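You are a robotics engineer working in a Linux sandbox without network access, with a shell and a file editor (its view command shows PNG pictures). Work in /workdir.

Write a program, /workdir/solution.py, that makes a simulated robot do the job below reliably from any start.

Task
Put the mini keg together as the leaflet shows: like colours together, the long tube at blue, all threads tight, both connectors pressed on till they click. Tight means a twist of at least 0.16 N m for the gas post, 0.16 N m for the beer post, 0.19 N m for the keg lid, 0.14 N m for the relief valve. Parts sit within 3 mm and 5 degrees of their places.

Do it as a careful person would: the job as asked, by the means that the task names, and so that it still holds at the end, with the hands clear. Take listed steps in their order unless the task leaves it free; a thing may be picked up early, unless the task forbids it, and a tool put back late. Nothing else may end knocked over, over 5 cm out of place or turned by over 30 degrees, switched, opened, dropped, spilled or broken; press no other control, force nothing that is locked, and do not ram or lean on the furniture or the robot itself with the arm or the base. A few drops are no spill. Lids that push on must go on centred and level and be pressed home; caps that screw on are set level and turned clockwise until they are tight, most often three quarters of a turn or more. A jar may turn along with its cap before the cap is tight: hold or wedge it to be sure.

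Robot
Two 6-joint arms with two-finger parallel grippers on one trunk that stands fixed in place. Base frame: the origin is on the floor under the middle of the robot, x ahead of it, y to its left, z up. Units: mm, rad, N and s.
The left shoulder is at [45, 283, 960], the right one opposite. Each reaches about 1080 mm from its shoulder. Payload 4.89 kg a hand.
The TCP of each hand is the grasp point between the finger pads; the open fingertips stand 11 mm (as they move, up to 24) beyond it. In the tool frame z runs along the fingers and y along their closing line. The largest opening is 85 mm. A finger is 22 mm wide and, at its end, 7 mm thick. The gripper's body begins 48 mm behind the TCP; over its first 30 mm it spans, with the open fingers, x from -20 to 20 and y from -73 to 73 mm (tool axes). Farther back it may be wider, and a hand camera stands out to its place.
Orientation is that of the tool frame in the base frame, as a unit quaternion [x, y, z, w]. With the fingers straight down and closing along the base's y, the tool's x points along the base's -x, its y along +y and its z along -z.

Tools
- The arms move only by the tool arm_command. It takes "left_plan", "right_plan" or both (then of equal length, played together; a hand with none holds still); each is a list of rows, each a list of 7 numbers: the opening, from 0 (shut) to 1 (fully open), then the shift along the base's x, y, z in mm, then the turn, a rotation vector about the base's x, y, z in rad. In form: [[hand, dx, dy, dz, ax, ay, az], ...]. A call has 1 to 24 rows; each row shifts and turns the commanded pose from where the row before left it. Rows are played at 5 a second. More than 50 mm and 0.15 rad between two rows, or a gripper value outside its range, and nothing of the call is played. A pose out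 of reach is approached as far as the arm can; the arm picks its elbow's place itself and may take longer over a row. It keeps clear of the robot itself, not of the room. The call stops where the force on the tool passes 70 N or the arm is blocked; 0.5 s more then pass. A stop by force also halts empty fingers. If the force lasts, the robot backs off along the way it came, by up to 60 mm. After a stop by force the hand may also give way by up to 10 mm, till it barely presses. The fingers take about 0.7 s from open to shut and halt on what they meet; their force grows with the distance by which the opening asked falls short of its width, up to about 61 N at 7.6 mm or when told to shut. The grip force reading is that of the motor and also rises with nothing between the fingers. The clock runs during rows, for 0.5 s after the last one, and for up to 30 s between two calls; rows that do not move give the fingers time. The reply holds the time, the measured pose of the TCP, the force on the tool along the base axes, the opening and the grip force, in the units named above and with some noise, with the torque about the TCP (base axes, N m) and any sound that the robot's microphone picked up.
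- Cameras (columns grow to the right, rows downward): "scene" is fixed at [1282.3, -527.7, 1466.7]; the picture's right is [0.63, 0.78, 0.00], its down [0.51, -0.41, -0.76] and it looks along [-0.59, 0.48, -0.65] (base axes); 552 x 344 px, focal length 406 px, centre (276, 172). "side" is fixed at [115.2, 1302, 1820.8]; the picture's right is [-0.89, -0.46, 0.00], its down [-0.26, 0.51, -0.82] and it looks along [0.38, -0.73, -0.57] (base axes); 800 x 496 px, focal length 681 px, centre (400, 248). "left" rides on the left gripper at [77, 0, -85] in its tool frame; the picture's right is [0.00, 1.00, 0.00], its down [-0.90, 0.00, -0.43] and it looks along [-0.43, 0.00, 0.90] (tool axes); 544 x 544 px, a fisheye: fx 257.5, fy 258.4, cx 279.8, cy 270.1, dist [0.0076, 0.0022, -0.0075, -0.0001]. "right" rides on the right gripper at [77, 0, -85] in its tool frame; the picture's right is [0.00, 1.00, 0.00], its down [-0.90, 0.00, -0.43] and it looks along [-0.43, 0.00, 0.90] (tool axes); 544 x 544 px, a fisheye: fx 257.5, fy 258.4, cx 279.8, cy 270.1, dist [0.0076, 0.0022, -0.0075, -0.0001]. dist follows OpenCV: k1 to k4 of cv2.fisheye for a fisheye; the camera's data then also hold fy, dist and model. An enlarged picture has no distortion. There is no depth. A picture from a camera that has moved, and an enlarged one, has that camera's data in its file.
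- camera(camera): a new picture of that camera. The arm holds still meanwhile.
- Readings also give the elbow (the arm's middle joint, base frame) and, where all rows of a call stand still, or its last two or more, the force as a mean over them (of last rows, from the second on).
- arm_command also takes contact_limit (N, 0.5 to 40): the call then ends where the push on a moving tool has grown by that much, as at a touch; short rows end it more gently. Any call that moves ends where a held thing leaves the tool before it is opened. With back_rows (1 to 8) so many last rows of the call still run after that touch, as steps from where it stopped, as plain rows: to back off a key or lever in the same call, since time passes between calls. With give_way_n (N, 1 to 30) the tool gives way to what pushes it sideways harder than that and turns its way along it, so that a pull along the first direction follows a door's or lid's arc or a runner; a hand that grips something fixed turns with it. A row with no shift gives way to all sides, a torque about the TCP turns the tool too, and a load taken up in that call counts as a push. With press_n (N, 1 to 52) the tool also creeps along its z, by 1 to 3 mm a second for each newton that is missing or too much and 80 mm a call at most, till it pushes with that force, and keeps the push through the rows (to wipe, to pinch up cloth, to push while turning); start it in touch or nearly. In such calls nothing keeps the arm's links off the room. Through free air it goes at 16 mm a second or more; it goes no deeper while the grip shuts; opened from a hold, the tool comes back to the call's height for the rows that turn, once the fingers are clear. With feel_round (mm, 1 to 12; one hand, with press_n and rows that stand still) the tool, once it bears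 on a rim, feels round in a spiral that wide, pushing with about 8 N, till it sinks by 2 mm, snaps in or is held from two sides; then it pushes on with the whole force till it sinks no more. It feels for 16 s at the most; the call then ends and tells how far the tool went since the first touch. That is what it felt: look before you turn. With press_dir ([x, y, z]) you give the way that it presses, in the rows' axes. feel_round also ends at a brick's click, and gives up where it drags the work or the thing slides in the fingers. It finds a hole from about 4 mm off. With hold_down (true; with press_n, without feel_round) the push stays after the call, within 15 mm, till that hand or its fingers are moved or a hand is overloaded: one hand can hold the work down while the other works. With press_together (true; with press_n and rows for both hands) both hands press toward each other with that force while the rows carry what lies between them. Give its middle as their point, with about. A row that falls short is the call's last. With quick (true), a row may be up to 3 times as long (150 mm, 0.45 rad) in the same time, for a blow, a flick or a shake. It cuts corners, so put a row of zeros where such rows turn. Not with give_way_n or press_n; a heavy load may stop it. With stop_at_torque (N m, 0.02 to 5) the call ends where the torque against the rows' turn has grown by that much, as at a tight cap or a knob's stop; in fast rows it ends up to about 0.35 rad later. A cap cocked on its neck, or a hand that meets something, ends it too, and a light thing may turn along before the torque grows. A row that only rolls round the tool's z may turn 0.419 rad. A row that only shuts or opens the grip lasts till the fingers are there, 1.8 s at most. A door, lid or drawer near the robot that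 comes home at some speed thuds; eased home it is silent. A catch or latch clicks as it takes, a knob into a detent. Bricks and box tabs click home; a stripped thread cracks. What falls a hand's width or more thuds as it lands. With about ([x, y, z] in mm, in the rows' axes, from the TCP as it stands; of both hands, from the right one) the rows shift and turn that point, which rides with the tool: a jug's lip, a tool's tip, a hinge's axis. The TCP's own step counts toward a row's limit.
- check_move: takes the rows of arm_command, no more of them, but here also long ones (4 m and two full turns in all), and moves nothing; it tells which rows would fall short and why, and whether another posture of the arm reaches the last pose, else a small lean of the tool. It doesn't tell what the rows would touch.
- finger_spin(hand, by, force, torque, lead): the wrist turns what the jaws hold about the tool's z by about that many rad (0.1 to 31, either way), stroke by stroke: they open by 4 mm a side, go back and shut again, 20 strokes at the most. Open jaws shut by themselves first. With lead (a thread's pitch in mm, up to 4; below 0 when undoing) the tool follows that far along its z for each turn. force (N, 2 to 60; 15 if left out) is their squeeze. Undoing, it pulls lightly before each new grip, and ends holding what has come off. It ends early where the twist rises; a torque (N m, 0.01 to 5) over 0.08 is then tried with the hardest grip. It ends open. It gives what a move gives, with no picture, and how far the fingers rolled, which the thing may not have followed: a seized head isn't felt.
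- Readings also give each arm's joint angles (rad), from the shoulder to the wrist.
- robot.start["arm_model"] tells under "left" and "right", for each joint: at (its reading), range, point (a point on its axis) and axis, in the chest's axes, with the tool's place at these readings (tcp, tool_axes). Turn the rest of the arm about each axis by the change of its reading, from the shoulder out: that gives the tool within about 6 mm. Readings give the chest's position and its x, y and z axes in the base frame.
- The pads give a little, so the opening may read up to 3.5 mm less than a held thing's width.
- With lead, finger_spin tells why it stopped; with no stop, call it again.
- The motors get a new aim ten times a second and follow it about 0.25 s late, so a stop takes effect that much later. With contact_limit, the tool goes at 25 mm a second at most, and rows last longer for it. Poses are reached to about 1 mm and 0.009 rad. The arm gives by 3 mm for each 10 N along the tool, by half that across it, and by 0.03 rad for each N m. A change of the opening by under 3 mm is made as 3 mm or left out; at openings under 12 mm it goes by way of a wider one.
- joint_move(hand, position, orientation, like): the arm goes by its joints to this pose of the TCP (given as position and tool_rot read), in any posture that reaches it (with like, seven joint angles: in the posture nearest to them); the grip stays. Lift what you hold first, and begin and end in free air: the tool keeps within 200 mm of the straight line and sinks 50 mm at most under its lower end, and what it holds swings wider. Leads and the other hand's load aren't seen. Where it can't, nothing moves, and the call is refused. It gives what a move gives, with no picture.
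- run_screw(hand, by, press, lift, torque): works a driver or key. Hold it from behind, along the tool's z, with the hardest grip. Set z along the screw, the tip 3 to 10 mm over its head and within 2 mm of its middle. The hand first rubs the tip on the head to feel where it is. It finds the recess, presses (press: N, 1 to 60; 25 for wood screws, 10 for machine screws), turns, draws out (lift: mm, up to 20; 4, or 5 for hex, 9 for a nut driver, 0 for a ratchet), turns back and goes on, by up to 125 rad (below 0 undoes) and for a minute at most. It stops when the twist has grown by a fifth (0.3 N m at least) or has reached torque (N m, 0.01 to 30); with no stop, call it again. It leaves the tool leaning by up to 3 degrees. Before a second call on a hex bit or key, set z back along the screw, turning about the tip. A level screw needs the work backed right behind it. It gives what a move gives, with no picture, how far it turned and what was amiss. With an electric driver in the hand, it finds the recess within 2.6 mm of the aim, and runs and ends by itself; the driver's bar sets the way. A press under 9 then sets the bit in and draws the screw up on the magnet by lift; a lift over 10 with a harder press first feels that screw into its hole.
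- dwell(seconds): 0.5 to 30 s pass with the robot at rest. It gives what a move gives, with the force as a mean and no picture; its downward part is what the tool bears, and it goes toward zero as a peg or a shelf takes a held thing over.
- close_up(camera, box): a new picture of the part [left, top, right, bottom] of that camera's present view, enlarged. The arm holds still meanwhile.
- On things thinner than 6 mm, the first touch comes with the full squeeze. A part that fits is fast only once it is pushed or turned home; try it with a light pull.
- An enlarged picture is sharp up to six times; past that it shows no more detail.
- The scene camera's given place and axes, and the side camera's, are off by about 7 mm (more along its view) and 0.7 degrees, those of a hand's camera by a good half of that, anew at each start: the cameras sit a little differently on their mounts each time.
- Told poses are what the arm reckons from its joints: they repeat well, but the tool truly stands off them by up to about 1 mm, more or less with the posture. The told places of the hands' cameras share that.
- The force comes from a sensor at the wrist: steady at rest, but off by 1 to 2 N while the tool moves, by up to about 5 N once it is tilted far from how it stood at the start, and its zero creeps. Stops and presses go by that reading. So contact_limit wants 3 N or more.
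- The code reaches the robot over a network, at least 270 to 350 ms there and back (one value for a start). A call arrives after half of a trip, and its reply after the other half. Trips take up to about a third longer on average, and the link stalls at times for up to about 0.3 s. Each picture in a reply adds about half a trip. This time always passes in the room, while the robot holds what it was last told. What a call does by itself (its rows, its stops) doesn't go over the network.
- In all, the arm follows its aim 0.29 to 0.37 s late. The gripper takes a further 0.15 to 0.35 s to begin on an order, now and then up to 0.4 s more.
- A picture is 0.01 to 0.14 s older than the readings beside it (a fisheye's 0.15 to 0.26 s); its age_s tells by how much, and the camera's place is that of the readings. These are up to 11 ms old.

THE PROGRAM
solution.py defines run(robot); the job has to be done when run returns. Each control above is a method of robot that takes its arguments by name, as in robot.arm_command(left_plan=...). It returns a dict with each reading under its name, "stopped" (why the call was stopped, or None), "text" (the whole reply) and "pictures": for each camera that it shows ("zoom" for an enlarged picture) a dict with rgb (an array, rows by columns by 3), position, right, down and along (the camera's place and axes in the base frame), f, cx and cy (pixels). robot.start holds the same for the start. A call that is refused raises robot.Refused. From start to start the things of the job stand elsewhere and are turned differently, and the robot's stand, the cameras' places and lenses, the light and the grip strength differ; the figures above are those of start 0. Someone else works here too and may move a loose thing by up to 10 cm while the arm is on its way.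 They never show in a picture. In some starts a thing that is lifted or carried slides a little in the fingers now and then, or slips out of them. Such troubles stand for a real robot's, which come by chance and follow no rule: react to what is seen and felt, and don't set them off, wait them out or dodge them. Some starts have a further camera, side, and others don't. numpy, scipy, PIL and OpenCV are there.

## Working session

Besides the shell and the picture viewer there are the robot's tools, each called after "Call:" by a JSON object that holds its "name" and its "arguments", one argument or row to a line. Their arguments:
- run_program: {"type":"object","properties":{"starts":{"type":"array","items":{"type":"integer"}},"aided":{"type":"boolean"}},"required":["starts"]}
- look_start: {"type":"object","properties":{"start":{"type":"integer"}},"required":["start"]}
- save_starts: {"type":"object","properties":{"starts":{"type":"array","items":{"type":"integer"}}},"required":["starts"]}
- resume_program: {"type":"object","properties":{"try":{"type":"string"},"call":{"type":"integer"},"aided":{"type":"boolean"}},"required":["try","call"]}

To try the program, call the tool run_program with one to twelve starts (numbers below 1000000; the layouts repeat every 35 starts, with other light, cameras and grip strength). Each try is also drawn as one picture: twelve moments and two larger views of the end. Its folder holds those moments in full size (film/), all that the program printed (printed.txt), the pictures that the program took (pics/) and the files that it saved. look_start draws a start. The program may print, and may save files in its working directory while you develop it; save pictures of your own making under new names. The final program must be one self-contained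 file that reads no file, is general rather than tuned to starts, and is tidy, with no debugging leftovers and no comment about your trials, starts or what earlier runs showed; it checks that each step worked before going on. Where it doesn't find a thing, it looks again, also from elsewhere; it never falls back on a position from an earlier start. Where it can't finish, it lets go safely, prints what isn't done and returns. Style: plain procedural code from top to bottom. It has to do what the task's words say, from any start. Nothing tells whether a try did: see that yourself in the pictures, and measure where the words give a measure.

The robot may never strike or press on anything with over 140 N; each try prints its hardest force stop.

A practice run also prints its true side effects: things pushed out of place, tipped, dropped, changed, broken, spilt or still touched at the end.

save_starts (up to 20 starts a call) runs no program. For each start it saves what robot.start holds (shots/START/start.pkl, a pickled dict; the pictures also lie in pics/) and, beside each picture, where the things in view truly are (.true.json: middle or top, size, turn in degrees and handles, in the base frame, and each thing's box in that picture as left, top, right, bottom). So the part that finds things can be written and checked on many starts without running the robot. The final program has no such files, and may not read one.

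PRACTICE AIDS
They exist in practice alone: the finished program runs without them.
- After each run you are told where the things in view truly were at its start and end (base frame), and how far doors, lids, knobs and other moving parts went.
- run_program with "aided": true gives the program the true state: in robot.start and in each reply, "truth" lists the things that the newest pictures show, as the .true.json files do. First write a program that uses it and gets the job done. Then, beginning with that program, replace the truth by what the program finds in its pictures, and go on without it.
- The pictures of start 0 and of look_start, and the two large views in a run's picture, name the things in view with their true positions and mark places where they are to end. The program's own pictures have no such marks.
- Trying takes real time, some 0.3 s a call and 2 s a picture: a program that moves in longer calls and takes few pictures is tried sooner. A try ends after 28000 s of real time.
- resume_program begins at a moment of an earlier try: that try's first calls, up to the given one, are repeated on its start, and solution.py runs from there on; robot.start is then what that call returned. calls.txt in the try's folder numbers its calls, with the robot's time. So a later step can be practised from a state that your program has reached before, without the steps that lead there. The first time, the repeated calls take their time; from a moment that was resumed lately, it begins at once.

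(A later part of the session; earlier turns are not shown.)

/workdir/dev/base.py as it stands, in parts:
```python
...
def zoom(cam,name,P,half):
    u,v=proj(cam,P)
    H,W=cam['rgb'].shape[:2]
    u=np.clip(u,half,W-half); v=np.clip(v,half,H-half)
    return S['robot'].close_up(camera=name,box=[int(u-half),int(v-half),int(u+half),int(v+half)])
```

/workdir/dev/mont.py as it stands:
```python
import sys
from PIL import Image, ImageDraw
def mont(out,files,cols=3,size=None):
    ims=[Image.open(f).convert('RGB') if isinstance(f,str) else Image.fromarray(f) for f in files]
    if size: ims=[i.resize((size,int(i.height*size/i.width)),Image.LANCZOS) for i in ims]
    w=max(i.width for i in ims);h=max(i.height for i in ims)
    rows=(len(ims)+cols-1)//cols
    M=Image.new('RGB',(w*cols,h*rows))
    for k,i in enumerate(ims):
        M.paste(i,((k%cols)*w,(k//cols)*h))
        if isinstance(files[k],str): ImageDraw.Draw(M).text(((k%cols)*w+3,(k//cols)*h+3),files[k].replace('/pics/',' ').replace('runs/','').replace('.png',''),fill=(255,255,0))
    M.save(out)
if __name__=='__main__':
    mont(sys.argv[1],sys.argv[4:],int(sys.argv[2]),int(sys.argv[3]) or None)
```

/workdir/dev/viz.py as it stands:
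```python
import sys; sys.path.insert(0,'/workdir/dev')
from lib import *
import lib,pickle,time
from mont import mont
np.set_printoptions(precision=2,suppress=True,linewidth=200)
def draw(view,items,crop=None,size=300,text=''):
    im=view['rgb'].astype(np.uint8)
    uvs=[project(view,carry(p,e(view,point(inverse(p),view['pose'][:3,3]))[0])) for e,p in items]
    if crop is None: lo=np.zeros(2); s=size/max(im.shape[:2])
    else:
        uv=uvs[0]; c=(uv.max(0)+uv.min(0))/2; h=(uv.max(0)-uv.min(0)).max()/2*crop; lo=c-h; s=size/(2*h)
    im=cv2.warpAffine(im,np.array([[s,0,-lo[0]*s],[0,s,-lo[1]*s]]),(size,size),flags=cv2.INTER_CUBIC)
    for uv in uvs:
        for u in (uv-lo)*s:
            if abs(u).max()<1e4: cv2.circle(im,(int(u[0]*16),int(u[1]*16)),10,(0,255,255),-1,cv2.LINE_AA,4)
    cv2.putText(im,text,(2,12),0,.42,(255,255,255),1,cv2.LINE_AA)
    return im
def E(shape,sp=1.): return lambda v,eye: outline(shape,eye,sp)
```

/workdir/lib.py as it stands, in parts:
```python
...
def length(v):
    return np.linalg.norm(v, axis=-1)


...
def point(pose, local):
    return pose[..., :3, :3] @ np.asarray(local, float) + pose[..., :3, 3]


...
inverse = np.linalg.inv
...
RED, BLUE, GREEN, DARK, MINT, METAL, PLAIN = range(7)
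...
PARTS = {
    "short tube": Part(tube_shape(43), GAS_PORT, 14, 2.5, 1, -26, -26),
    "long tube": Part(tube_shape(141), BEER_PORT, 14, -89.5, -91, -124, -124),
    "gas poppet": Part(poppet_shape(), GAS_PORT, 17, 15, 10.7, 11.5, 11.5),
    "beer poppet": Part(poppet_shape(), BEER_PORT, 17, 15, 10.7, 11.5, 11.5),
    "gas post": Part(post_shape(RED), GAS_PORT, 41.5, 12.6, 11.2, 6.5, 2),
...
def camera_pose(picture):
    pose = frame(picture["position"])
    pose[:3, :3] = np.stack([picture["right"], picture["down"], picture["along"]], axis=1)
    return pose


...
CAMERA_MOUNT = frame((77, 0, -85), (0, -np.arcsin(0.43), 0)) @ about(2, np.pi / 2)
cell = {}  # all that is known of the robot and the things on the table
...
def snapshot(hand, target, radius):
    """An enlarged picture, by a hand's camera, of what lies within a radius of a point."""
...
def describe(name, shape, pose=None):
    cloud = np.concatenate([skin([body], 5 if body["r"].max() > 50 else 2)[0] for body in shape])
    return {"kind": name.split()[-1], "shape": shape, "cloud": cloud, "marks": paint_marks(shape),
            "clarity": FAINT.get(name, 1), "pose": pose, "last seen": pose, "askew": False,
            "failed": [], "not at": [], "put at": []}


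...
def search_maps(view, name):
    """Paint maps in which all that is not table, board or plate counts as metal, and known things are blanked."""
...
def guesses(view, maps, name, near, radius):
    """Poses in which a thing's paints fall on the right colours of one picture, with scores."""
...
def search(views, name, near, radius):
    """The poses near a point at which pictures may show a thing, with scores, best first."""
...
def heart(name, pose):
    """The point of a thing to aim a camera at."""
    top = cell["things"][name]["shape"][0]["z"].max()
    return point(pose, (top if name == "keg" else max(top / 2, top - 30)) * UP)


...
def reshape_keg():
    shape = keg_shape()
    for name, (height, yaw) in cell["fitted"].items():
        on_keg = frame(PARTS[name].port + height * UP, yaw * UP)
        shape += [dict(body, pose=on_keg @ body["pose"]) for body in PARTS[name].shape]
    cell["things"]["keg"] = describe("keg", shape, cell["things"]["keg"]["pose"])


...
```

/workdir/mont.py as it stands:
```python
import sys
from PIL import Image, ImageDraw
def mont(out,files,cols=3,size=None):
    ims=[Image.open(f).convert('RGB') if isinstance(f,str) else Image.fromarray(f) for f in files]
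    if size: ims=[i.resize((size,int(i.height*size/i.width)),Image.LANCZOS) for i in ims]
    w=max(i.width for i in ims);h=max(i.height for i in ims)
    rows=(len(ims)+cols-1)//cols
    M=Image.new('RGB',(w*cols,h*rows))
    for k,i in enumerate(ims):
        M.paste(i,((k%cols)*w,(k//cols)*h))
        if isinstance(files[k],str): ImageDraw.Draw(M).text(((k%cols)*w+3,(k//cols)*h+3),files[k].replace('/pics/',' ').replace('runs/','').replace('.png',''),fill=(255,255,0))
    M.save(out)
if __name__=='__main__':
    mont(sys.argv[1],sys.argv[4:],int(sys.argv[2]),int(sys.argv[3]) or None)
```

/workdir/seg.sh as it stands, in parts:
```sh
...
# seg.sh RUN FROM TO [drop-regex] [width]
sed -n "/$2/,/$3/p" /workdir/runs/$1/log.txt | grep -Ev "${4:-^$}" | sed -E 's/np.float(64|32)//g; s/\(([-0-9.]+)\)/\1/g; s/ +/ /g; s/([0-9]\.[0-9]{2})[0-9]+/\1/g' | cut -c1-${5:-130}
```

View /workdir/pics/m.png

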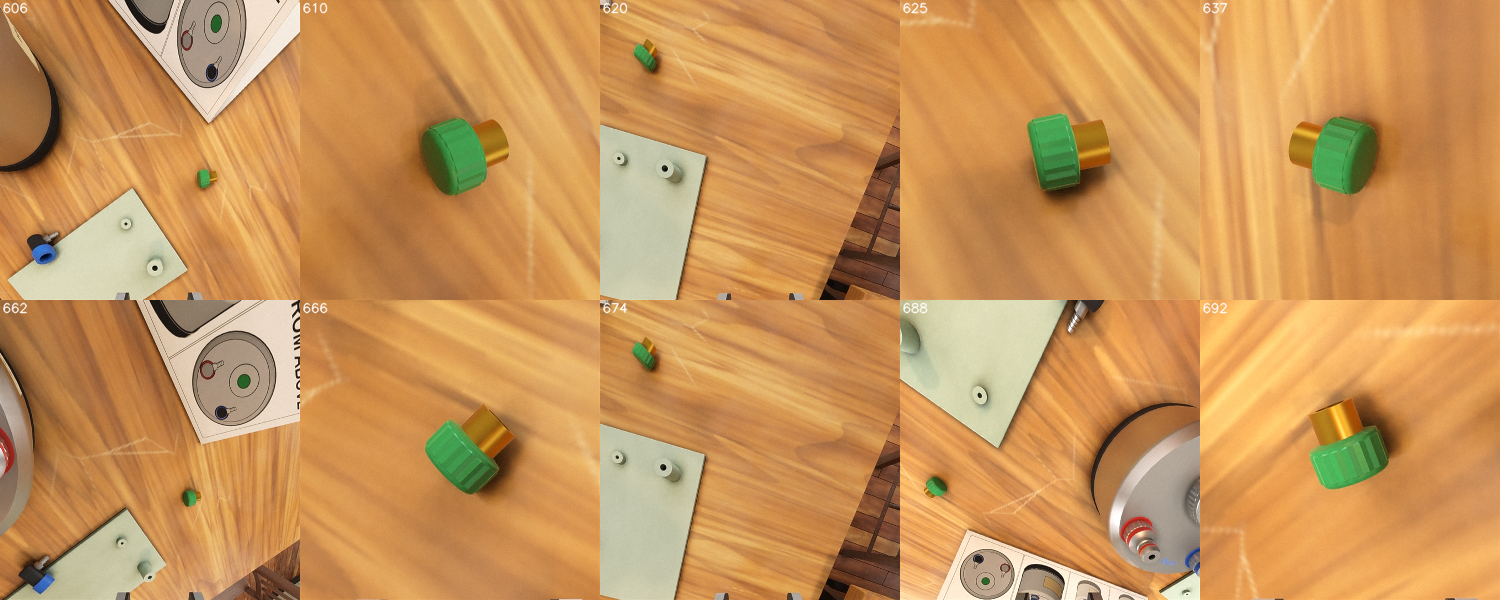

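```bash
cd /workdir/dev && cat > rp.py <<'E'
# offline replay: load(run[,cellno]) ; views(run,[pic numbers]) ; shown(run,P,lo,hi) -> numbers
from viz import *
import json,glob,os,re
def load(run,k=-1):
    c=pickle.load(open(sorted(glob.glob(f'/workdir/runs/{run}/cell*.pkl'))[k],'rb')); cell.update(c)
    for n,p in PARTS.items(): cell['things'][n]=describe(n,p.shape,c['things'][n]['pose'])
    reshape_keg()
def index(run):
    fs=sorted(int(os.path.basename(f).split('_')[0]) for f in glob.glob(f'/workdir/runs/{run}/pics/*zoom.png')); w={'l':85,'r':85}; L=[]
    for l in open(f'/workdir/runs/{run}/calls.log'):
        m=re.search(r' ([lr]) x\d+ .* w([\d.]+)',l)
        if m: w[m[1]]=float(m[2])
        m=re.search(r'^(\d+) close {camera: (\w+)',l)
        if m: L.append((m[2],w[m[2][0]],int(m[1])))
    return dict(zip(fs,L))
def views(run,nums):
    I=index(run); V=[]
    for n in nums:
        hand,w,_=I[n]; j=json.load(open(f'/workdir/runs/{run}/pics/{n:03d}_zoom.json')); j['rgb']=cv2.imread(f'/workdir/runs/{run}/pics/{n:03d}_zoom.png')[...,::-1]
        T=camera_pose(j); T[:3,:3]=Rotation.from_matrix(T[:3,:3]).as_matrix(); T=T@inverse(CAMERA_MOUNT)
        cell['reading']={hand+'_position':T[:3,3],hand+'_tool_rot':Rotation.from_matrix(T[:3,:3]).as_quat(),hand+'_gripper_width':w}
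        class R: close_up=staticmethod(lambda **k:{'pictures':{'zoom':j}})
        cell['robot']=R; V.append(dict(snapshot(hand,T[:3,3],50),n=n))
    return V
def shown(run,P,lo=0,hi=9999):
    out=[]
    for n in index(run):
        j=json.load(open(f'/workdir/runs/{run}/pics/{n:03d}_zoom.json')); q=point(inverse(camera_pose(j)),P); u=q[:2]/q[2]*j['f']+(j['cx'],j['cy'])
        if lo<=n<=hi and q[2]>0 and (u>20).all() and (u<520).all(): out.append((n,int(272*length(q)/j['f'])))
    return out
def show(V,n,P,size=300,cols=5):
    if os.path.exists('/workdir/pics/m.png'): os.remove('/workdir/pics/m.png')
    mont('/workdir/pics/m.png',[draw(v,[(E(cell['things'][n]['shape'],2),p) for p in P],None,size,str(v['n'])) for v in V],cols)
E
cat > t1.py <<'E'
from rp import *
run='033_start79'; load(run); n='valve'; P=np.array([1004,-265,753.])
for nums in ((610,612),(622,625),(637,639),(690,692)):
    V=views(run,nums); F=search(V,n,P,65); M=[search_maps(v,n) for v in V]
    print(nums,[(round(s,2),heart(n,p).round(),p[:3,2].round(1)) for s,p in F[:2]],[round(float(m[GREEN].mean()*100),1) for m in M],[round(v['maps'][GREEN].mean()/2.55,1) for v in V])
for v,m in zip(V,M): print([(round(s,2),p[:3,2].round(1).tolist()) for s,p in guesses(v,m,n,P,65)])
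print(cell['fixtures'][3].min(0),cell['fixtures'][3].max(0))
E
OMP_NUM_THREADS=1 python3 t1.py | sed -E 's/np.float(64|32)//g; s/array//g'
```

```text
(610, 612) [((0.07), ([ 994., -260.,  750.]), ([0., 0., 1.])), ((0.0), ([ 926., -241.,  753.]), ([-0.,  0.,  1.]))] [3.3, 3.1] [(3.3), (3.1)]
(622, 625) [((0.07), ([ 994., -261.,  749.]), ([-0.,  0.,  1.])), ((0.0), ([ 924., -240.,  753.]), ([-0.,  0.,  1.]))] [3.5, 3.2] [(3.5), (3.2)]
(637, 639) [((0.05), ([ 993., -262.,  752.]), ([ 0., -0.,  1.])), ((0.0), ([ 924., -240.,  753.]), ([-0.,  0.,  1.]))] [3.4, 3.3] [(3.4), (3.3)]
(690, 692) [((0.06), ([ 993., -262.,  752.]), ([ 0., -0.,  1.])), ((0.0), ([ 924., -240.,  753.]), ([-0.,  0.,  1.]))] [3.5, 3.3] [(3.5), (3.3)]
[((0.4), [0.0, 0.0, 1.0]), ((0.56), [-0.3, -0.9, 0.0]), ((0.49), [0.0, 1.0, 0.0]), ((0.27), [0.0, 0.0, -1.0])]
[((0.54), [0.0, 0.0, 1.0]), ((0.51), [-0.5, 0.9, 0.0]), ((0.51), [-0.3, -0.9, 0.0]), ((0.31), [0.0, 0.0, -1.0])]
[ 953.84 -186.28  741.  ] [1164.18  270.65 1013.  ]
```

```bash
cd /workdir/dev && cat > t1.py <<'E'
from rp import *
ims=[]
for run,P in (('033_start70',(744,30,903)),('033_start86',(716,-91,904)),('033_start76',(738,-256,754)),('033_start84',(882,-239,753)),('033_start73',(831,-113,745))):
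    load(run); I=index(run); L=open(f'/workdir/runs/{run}/log.txt').read(); c=int(re.findall(r'\n[a-z ]+ (\d+) [\d.]+\n',L)[-1])
    S=shown(run,P,min(n for n in I if I[n][2]>c)); print(run,S[:12]); ims+=views(run,[n for n,_ in S[:2]])
show(ims,'lid',[],310,5)
E
OMP_NUM_THREADS=1 python3 t1.py
```

```text
033_start70 [(563, 235), (565, 254), (571, 170), (651, 96), (653, 96), (655, 248), (657, 218)]
033_start86 [(700, 226), (702, 233), (707, 165), (782, 83), (784, 101), (786, 233), (788, 215), (790, 150)]
033_start76 [(205, 238), (208, 269), (214, 61), (216, 71), (236, 288), (238, 240), (240, 263), (249, 71), (251, 72), (253, 98), (255, 98), (262, 63)]
033_start84 [(159, 107), (162, 341), (164, 302), (166, 72), (168, 70), (170, 70), (173, 75), (177, 293), (179, 243), (181, 292), (197, 67), (199, 73)]
033_start73 [(178, 239), (180, 253), (182, 70), (185, 65), (187, 66), (189, 60), (191, 58), (193, 68), (196, 269), (201, 332), (204, 236), (233, 259)]
```

View /workdir/pics/m.png

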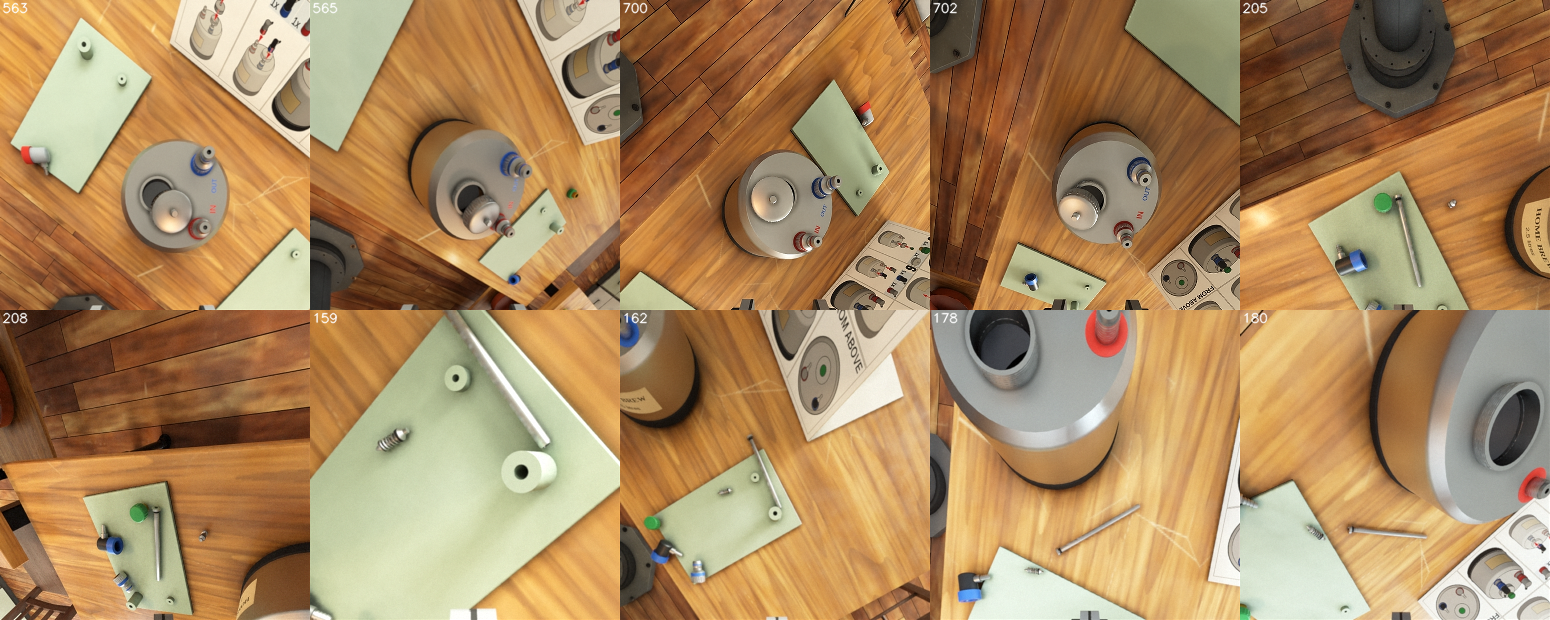

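```bash
cd /workdir && wc -l src/*.py && cat src/1_base.py src/2_fit.py
```

```text
   262 src/1_base.py
   159 src/2_fit.py
   376 src/3_robot.py
   410 src/4_find.py
   167 src/5_plan.py
   260 src/6_handle.py
   171 src/7_seat.py
   101 src/8_fasten.py
   251 src/9_run.py
  2157 total
"""Puts the mini keg together: dip tubes, poppets, posts, lid, relief valve, connectors.

Lengths are in mm, angles in rad. A pose is a 4 x 4 matrix. A part's frame has its
origin in the middle of its lower end and z along its axis, upward when it is fitted.
"""
import collections
import itertools

import cv2
import numpy as np
from scipy import ndimage
from scipy.spatial import cKDTree
from scipy.spatial.transform import Rotation

UP = np.array([0.0, 0.0, 1.0])
DEG = np.pi / 180


# ---------------------------------------------------------------- geometry

def unit(v):
    return v / np.maximum(np.linalg.norm(v, axis=-1, keepdims=True), 1e-9)


def length(v):
    return np.linalg.norm(v, axis=-1)


def dot(a, b):
    return np.sum(a * b, axis=-1)


def ramp(x, zero, one):
    return np.clip((x - zero) / (one - zero), 0, 1)


def frame(place=(0, 0, 0), turn=(0, 0, 0)):
    """Poses from places and rotation vectors, one or many."""
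    place, turn = np.broadcast_arrays(np.asarray(place, float), np.asarray(turn, float))
    poses = np.zeros(place.shape[:-1] + (4, 4))
    matrices = Rotation.from_rotvec(turn.reshape(-1, 3).copy()).as_matrix()
    poses[..., :3, :3] = matrices.reshape(place.shape[:-1] + (3, 3))
    poses[..., :3, 3] = place
    poses[..., 3, 3] = 1
    return poses


def about(axis, angle):
    """Poses that only turn, about the axis number 0, 1 or 2."""
    return frame(turn=np.multiply.outer(angle, np.eye(3)[axis]))


def shifted(pose, shift):
    return frame(shift) @ pose


def carry(pose, points):
    """Points given in a pose's frame, in the frame that the pose is given in."""
    return points @ np.swapaxes(pose[..., :3, :3], -1, -2) + pose[..., None, :3, 3]


def point(pose, local):
    return pose[..., :3, :3] @ np.asarray(local, float) + pose[..., :3, 3]


def turn_between(first, second):
    turn = second[..., :3, :3] @ np.swapaxes(first[..., :3, :3], -1, -2)
    return Rotation.from_matrix(turn).as_rotvec()


def lean(pose):
    return np.arccos(np.clip(pose[..., 2, 2], -1, 1))


def wrap(angle):
    return (angle + np.pi) % (2 * np.pi) - np.pi


def grid(*axes):
    return np.stack(np.meshgrid(*axes, indexing="ij"), axis=-1).reshape(-1, len(axes)).astype(float)


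def circle(count):
    return np.arange(count) * 2 * np.pi / count


inverse = np.linalg.inv


# ---------------------------------------------------------------- the things' shapes

RED, BLUE, GREEN, DARK, MINT, METAL, PLAIN = range(7)
PLATE, PLATE_RADIUS = 140.0, 75.7
GAS_PORT, BEER_PORT, NECK = np.array([(-46, -36, PLATE), (46, -36, PLATE), (0, 28, PLATE)])


def lathe(rows, pose=np.eye(4)):
    """A round body. Rows run from bottom to top: height, radius, paint up to the next row."""
    z, r, paint = np.array(rows, float).T
    run = unit(np.stack([np.diff(r), np.diff(z)], axis=1))
    return {"z": z, "r": r, "paint": paint.astype(int), "run": run, "pose": pose,
            "lengths": np.hypot(np.diff(r), np.diff(z))}


def tube_shape(top):
    return [lathe([(0, 0, DARK), (0, 2.7, METAL), (2, 3.85, METAL), (top - 6.8, 3.85, DARK), (top - 6.6, 4.05, DARK),
                   (top - 4, 4.05, METAL), (top - 3, 3.85, METAL), (top - 3, 6.85, METAL), (top, 6.85, METAL),
                   (top, 2.5, DARK), (top, 0, DARK)])]


def post_shape(paint):
    return [lathe([(0, 0, DARK), (0, 8.6, METAL), (0, 13.5, METAL), (1.1, 13.8, METAL), (11.7, 13.8, METAL),
                   (13.1, 13.6, paint), (19.4, 13.6, METAL), (24.1, 8.5, METAL), (34.1, 8.6, paint),
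                   (36.9, 8.6, METAL), (40, 8.4, METAL), (43, 7, METAL), (43, 2.7, DARK), (43, 0, DARK)])]


def connector_shape(paint, body):
    return [lathe([(0, 0, PLAIN), (0, 9.9, paint), (0, 15.5, paint), (14, 15.5, paint), (14, 12.5, body),
                   (40.5, 12.5, body), (42, 11, body), (42, 0, body)]),
            lathe([(12, 6, METAL), (20, 6, METAL), (20, 3.9, METAL), (34.5, 3.7, METAL), (34.5, 0, METAL)],
                  frame((0, 0, 31), (-np.pi / 2, 0, 0)))]


def poppet_shape():
    return [lathe([(0, 0, METAL), (0, 0.6, METAL), (2.6, 2.1, METAL), (5.5, 2.1, METAL), (5.5, 4.7, METAL),
                   (21.1, 4.7, DARK), (23, 4.8, METAL), (26.1, 2, METAL), (29.1, 2, METAL), (29.1, 0, METAL)])]


def lid_shape():
    return [lathe([(0, 0, PLAIN), (0, 25, METAL), (0, 28.9, PLAIN), (17.3, 28.7, PLAIN), (19, 27.8, PLAIN),
                   (20, 26.2, PLAIN), (20, 4.8, METAL), (29, 4.8, METAL), (30, 4, METAL), (30, 0, METAL)])]


def valve_shape():
    return [lathe([(0, 0, DARK), (0, 5.2, PLAIN), (0, 8, PLAIN), (12.3, 8, GREEN), (12.3, 12.5, GREEN),
                   (24, 12.6, GREEN), (25.2, 11.9, GREEN), (26, 10.6, GREEN), (26, 0, GREEN)])]


def keg_shape():
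    stubs = [lathe([(0, 16.4, paint), (0, 8.8, PLAIN), (14, 8.8, METAL), (14, 4, DARK), (14, 0, DARK)], frame(port))
             for paint, port in ((RED, GAS_PORT), (BLUE, BEER_PORT))]
    return [lathe([(0, 87, PLAIN), (PLATE - 12.4, 84.3, PLAIN), (PLATE, PLATE_RADIUS, METAL), (PLATE, 0, METAL)]),
            lathe([(0, 25, METAL), (14, 25, METAL), (14, 21.7, PLAIN), (14, 0, PLAIN)], frame(NECK))] + stubs


# A part's shape and port, and heights of its lower end over the keg's plate: where it first meets its seat,
# under which it may be let go, to which the hand must be able to take it, where it then rests, and where it ends.
Part = collections.namedtuple("Part", "shape port mouth safe deep loose home")
PARTS = {
    "short tube": Part(tube_shape(43), GAS_PORT, 14, 2.5, 1, -26, -26),
    "long tube": Part(tube_shape(141), BEER_PORT, 14, -89.5, -91, -124, -124),
    "gas poppet": Part(poppet_shape(), GAS_PORT, 17, 15, 10.7, 11.5, 11.5),
    "beer poppet": Part(poppet_shape(), BEER_PORT, 17, 15, 10.7, 11.5, 11.5),
    "gas post": Part(post_shape(RED), GAS_PORT, 41.5, 12.6, 11.2, 6.5, 2),
    "beer post": Part(post_shape(BLUE), BEER_PORT, 41.5, 10, 8.5, 6.5, 2),
    "lid": Part(lid_shape(), NECK, 14, 10.5, 9, 6.7, 1),
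    "valve": Part(valve_shape(), NECK, 31, 28.5, 27, 25.7, 21),
    "gas connector": Part(connector_shape(RED, METAL), GAS_PORT, 45, 41, 39.5, 36.5, 24),
    "beer connector": Part(connector_shape(BLUE, DARK), BEER_PORT, 45, 41, 39.5, 36.5, 24),
}
FAINT = {"gas connector": 0.75, "lid": 0.8}  # how well the edges of pale, rounded parts show, against those of the others


def inside(shape, points):
    """Which points, given in the shape's frame, lie in it."""
    found = np.zeros(points.shape[:-1], bool)
    for body in shape:
        local = (points - body["pose"][:3, 3]) @ body["pose"][:3, :3]
        heights = body["z"] + 1e-6 * np.arange(len(body["z"]))
        radius = np.interp(local[..., 2], heights, body["r"], left=0, right=0)
        found |= np.hypot(local[..., 0], local[..., 1]) < radius - 0.05
    return found


def hidden(shape, points, eye):
    steps = np.geomspace(0.6, 70, 20)[:, None, None]
    return inside(shape, points + steps * unit(eye - points)).any(axis=0)


def revolve(angle, radial, axial):
    return np.stack(np.broadcast_arrays(radial * np.cos(angle), radial * np.sin(angle), axial), axis=-1)


def along_profile(body, spacing, most=1000):
    """Even steps along a body's profile: segment number, height, radius."""
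    counts = np.minimum(np.round(body["lengths"] / spacing + 0.3), most).astype(int)
    segment = np.repeat(np.arange(len(counts)), counts)
    share = np.concatenate([(np.arange(n) + 0.5) / max(n, 1) for n in counts])
    return (segment, body["z"][segment] + share * np.diff(body["z"])[segment],
            body["r"][segment] + share * np.diff(body["r"])[segment])


def round_rings(radii, spacing):
    """Even steps round circles: circle number, angle."""
    counts = np.ceil(2 * np.pi * radii / spacing).astype(int)
    return np.repeat(np.arange(len(counts)), counts), np.concatenate([circle(n) for n in counts if n])


def skin(shape, spacing):
    """Points spread over a shape's surface, with their normals and paints."""
    pieces = []
    for body in shape:
        segment, z, r = along_profile(body, spacing)
        ring, angle = round_rings(r, spacing)
        run = body["run"][segment[ring]]
        pieces.append((carry(body["pose"], revolve(angle, r[ring], z[ring])),
                       revolve(angle, run[:, 1], -run[:, 0]) @ body["pose"][:3, :3].T,
                       body["paint"][segment[ring]]))
    points, normals, paints = (np.concatenate(column) for column in zip(*pieces))
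    bare = ~inside(shape, points + 0.5 * normals)
    return points[bare], normals[bare], paints[bare]


def paint_marks(shape):
    """Some points of each paint on a shape, with normals and paints."""
    points, normals, paints = skin(shape, 1.5)
    paints = np.minimum(paints, METAL)
    shuffled = np.random.default_rng(0).permutation(len(paints))
    chosen = np.concatenate([shuffled[paints[shuffled] == paint][:120 if paint == METAL else 50] for paint in set(paints)])
    return points[chosen], normals[chosen], paints[chosen]


def outline(shape, eye, spacing):
    """The edges that a shape shows to an eye: points, tangents, a way across, the paints on both sides."""
    pieces = []
    for body in shape:
        local_eye = point(inverse(body["pose"]), eye)
        ring, angle = round_rings(body["r"], spacing)
        points = revolve(angle, body["r"][ring], body["z"][ring])
        facing, across, paints = [], [], []
        for segment in (ring - 1, ring):
            real = (segment >= 0) & (segment < len(body["run"]))
            run = body["run"][segment * real]
            facing.append(real & (dot(revolve(angle, run[:, 1], -run[:, 0]), unit(local_eye - points)) > 0.02))
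            across.append(revolve(angle, run[:, 0], run[:, 1]) * facing[-1][:, None])
            paints.append(np.where(facing[-1], body["paint"][segment * real], PLAIN))
        shows = (facing[0] | facing[1]) & ((paints[0] != paints[1]) | (dot(across[0], across[1]) < 0.75))
        rims = [x[shows] for x in (points, revolve(angle + np.pi / 2, 1, 0), across[0] + across[1],
                                   np.stack(paints, axis=1))]

        segment, z, r = along_profile(body, spacing, 20)
        outward, upward = body["run"][segment, 1], -body["run"][segment, 0]
        graze = (outward * r + upward * (z - local_eye[2])) / (outward * length(local_eye[:2]) + 1e-9)
        keep = np.tile(np.flatnonzero((abs(graze) < 1) & (outward > 0.05)), 2)
        sign = np.repeat([-1, 1], len(keep) // 2)
        angle = np.arctan2(local_eye[1], local_eye[0]) + sign * np.arccos(graze[keep])
        flanks = [revolve(angle, r[keep], z[keep]), revolve(angle, -upward[keep], outward[keep]),
                  revolve(angle, outward[keep], upward[keep]),
                  np.stack([body["paint"][segment[keep]], np.full(len(keep), PLAIN)], axis=1)]
        axes = body["pose"][:3, :3].T
        for points, tangents, across, paints in (rims, flanks):
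            pieces.append((carry(body["pose"], points), tangents @ axes, across @ axes, paints))
    columns = [np.concatenate(column) for column in zip(*pieces)]
    seen = ~hidden(shape, columns[0], eye)
    return [column[seen] for column in columns]


def straight_edges(ends, eye, count, paints):
    """Straight edges, given by their ends, in the form that outline gives."""
    points = np.linspace(ends[:, 0], ends[:, 1], count, axis=1).reshape(-1, 3)
    tangents = np.repeat(unit(ends[:, 1] - ends[:, 0]), count, axis=0)
    return points, tangents, unit(np.cross(tangents, eye - points)), np.tile(paints, (len(points), 1))


# ---------------------------------------------------------------- pictures

def camera_pose(picture):
    pose = frame(picture["position"])
    pose[:3, :3] = np.stack([picture["right"], picture["down"], picture["along"]], axis=1)
    return pose


def hues(rgb):
    """Warmth (red over green) and yellowness (green over blue), which shade hardly changes."""
    return -np.diff(np.log(rgb.astype(np.float32) + 12), axis=-1)


def paint_maps(rgb, cast):
    """How much each pixel looks like each paint, from 0 to 255."""
    smooth = cv2.GaussianBlur(rgb.astype(np.float32), (0, 0), 0.8)
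    warm, yellow = np.moveaxis(hues(smooth) - np.float32(cast), -1, 0)
    light = smooth.max(axis=2)
    maps = np.zeros((7,) + light.shape, np.float32)
    maps[RED] = ramp(warm - yellow, 0.3, 0.6) * ramp(warm, 0.45, 0.7)
    maps[BLUE] = ramp(-warm - yellow, 0.3, 0.6)
    maps[GREEN] = ramp(-warm, 0.2, 0.4) * ramp(yellow, 0.1, 0.3)
    maps[DARK] = ramp(light / np.percentile(light[::4, ::4], 70), 0.5, 0.3)
    maps[MINT] = ramp(warm, 0.08, 0.02) * ramp(warm, -0.3, -0.2) * ramp(yellow - warm, 0.11, 0.18)
    maps[METAL] = ramp(abs(warm + yellow), 0.62, 0.38) * (1 - maps[MINT]) * (1 - maps[GREEN])
    return (255 * maps).astype(np.uint8)


def make_view(picture, pose, cast=(0, 0)):
    rgb = np.ascontiguousarray(picture["rgb"], np.uint8)
    return {"rgb": rgb, "maps": paint_maps(rgb, cast), "cast": cast, "pose": pose, "dist": picture.get("dist"),
            "focal": np.array([picture["f"], picture.get("fy", picture["f"])]),
            "centre": np.array([picture["cx"], picture["cy"]]) - 0.5, "free": np.ones(rgb.shape[:2], np.uint8)}


def project(view, points):
    local = (points - view["pose"][:3, 3]) @ view["pose"][:3, :3]
    if view["dist"] is None:
        flat = local[..., :2] / np.maximum(local[..., 2:], 1.0)
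    else:
        angle = np.arctan2(length(local[..., :2]), local[..., 2])[..., None]
        flat = unit(local[..., :2]) * angle * np.polyval([*view["dist"][::-1], 1], np.minimum(angle, 1.3) ** 2)
    return flat * view["focal"] + view["centre"]


def pixels_per_mm(view, place):
    return view["focal"][0] / length(place - view["pose"][:3, 3])


def blot(image, view, centres, radii, value):
    """Paints balls into an image as a camera without distortion sees them."""
    depths = (centres - view["pose"][:3, 3]) @ view["pose"][:3, 2]
    discs = np.column_stack([project(view, centres), radii * view["focal"][0] / np.maximum(depths, 1)])
    for column, row, radius in np.rint(discs[(depths > 20) & (abs(discs).max(axis=1) < 2000)]).astype(int).tolist():
        cv2.circle(image, (column, row), radius, value, -1)


def sample(image, pixels):
    """An image's values at a 2D array of pixels; zero outside it."""
    return cv2.remap(image, pixels.astype(np.float32), None, cv2.INTER_LINEAR)


def sample_blurred(image, pixels, blur):
    """Like sample, from a softened image."""
    size = np.array(image.shape[1::-1])
    low = np.clip(pixels.min(axis=(0, 1)) - 3 * blur - 1, 0, size - 2).astype(int)
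    high = np.clip(pixels.max(axis=(0, 1)) + 3 * blur + 2, low + 2, size).astype(int)
    patch = image[low[1]:high[1], low[0]:high[0]].astype(np.float32)
    return cv2.remap(cv2.GaussianBlur(patch, (0, 0), blur), (pixels - low).astype(np.float32), None,
                     cv2.INTER_LINEAR, borderMode=cv2.BORDER_REPLICATE)


# ---------------------------------------------------------------- fitting shapes to pictures

def find_edges(view, edges, pose, reach, nudge):
    """Looks across each expected edge for the real one: points, normals, misses in mm, strengths."""
    points, tangents, across, paints = edges(view, point(inverse(pose), view["pose"][:3, 3]))
    if not len(points):
        return points, points[:, :2], points[:, 0], points[:, 0]
    points = carry(pose, points)
    pixels = project(view, points)
    tangent = unit(project(view, points + 0.1 * tangents @ pose[:3, :3].T) - pixels)
    normal = tangent[:, ::-1] * [1, -1]
    normal *= np.where(dot(project(view, points + 0.1 * across @ pose[:3, :3].T) - pixels, normal) < 0, -1, 1)[:, None]
    scale = pixels_per_mm(view, points.mean(axis=0))
    step = max(reach * scale / 10, 0.5)
    steps = np.arange(-12, 13) * step
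    lines = (pixels + nudge * scale)[:, None] + steps[:, None] * normal[:, None]
    colours = sample_blurred(view["rgb"], lines, 0.8 * max(step, 1))
    change = length(colours[:, 3:-1] - colours[:, 1:-3]) / (colours[:, 2:-2].mean(axis=2) + 60) / min(step, 1)
    maps = np.stack([sample(layer, lines) for layer in view["maps"]]) / np.float32(255)
    each = np.arange(len(points))
    gate = np.zeros_like(change)
    known = (paints < METAL) & (paints[:, :1] != paints[:, 1:])
    for side, sign in ((0, 1), (1, -1)):
        layer = np.pad(maps[paints[:, side], each], ((0, 0), (1, 1)), mode="edge")
        gate = np.maximum(gate, known[:, side, None] * ramp(sign * (layer[:, :-6] - layer[:, 6:]), -0.05, 0.4))
    gate[~known.any(axis=1)] = 0.6
    peaks = (change[:, 1:-1] >= change[:, :-2]) & (change[:, 1:-1] >= change[:, 2:])
    free = sample(view["free"], lines)
    strength = (gate * change / (change + 0.12))[:, 1:-1] * peaks * free[:, 3:-3]
    best = np.argmax(strength * np.exp(-0.5 * (np.arange(-9, 10) / 7) ** 2), axis=1)
    before, top, after = (change[each, best + k] for k in range(3))
    finer = np.clip(0.5 * (after - before) / np.maximum(2 * top - before - after, 1e-6), -0.5, 0.5)
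    seen = free[:, 12] > 0
    return points[seen], normal[seen], ((best - 9 + finer) * step / scale)[seen], strength[each, best][seen]


def edge_scores(views, edges, poses, reach, damping):
    """For each pose, the share of its edges that the pictures show right there; with damping, few edges count less."""
    scores = np.zeros(len(poses))
    for view, (index, pose) in itertools.product(views, enumerate(poses)):
        _, _, miss, strength = find_edges(view, edges, pose, reach, 0)
        scores[index] += np.sum(strength * np.exp(-4.1 * (miss / reach) ** 2)) / (len(miss) + damping)
    return scores / len(views)


def fit(views, edges, pose, middle, spread, reaches):
    """Moves a pose till its edges lie on those of the pictures; gives it, and how well they do (0 to 1).

    spread tells how far the pose may be off: shifts of its point `middle` and turns, in its own axes.
    Each picture may be nudged a little, as the told places of the cameras are not exact.
    """
    start = pose
    nudges = np.zeros((len(views), 2))
    doubts = [max(0.1, 0.004 * (length(view["pose"][:3, 3] - point(pose, middle)) - 190)) for view in views]
    stiffness = 1 / np.square(np.concatenate([spread, np.repeat(doubts, 2) if len(views) > 1 else (1e-3, 1e-3)]))
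    for reach in np.repeat(reaches, 2):
        pivot = point(pose, middle)
        slopes, misses, weights, matches = [], [], [], []
        for number, view in enumerate(views):
            points, normal, miss, strength = find_edges(view, edges, pose, reach, nudges[number])
            if len(points) < 10:
                continue
            axes = pose[:3, :3].T[:, None]
            motions = np.concatenate([axes + 0 * points, np.cross(axes, points - pivot)])
            scale = pixels_per_mm(view, points.mean(axis=0))
            slope = np.zeros((len(points), len(stiffness)))
            slope[:, :6] = dot(project(view, points + 1e-3 * motions) - project(view, points), normal).T * 1e3 / scale
            slope[:, 6 + 2 * number:8 + 2 * number] = normal
            slopes.append(slope)
            misses.append(miss)
            weights.append(strength ** 2 * 4000 / max(len(points), 60))
            matches.append(strength * np.exp(-0.5 * (miss / max(0.25, 0.8 / scale)) ** 2))
        if not slopes:
            return start, 0.0
        slope, miss, weight = np.concatenate(slopes), np.concatenate(misses), np.concatenate(weights)
        gone = np.concatenate([(pivot - point(start, middle)) @ pose[:3, :3], turn_between(start, pose) @ pose[:3, :3],
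                               nudges.ravel()])
        change = np.zeros(len(stiffness))
        for width in (1, 0.6, 0.4, 0.3, 0.3):
            trust = weight / (1 + ((miss - slope @ change) / (width * reach)) ** 2) ** 2
            change = np.linalg.solve((slope.T * trust) @ slope + np.diag(stiffness),
                                     slope.T @ (trust * miss) - stiffness * gone)
        pose = pose @ frame(middle + change[:3], change[3:6]) @ frame(-middle)
        nudges += change[6:].reshape(-1, 2)
    return pose, float(np.mean(np.concatenate(matches)))
```

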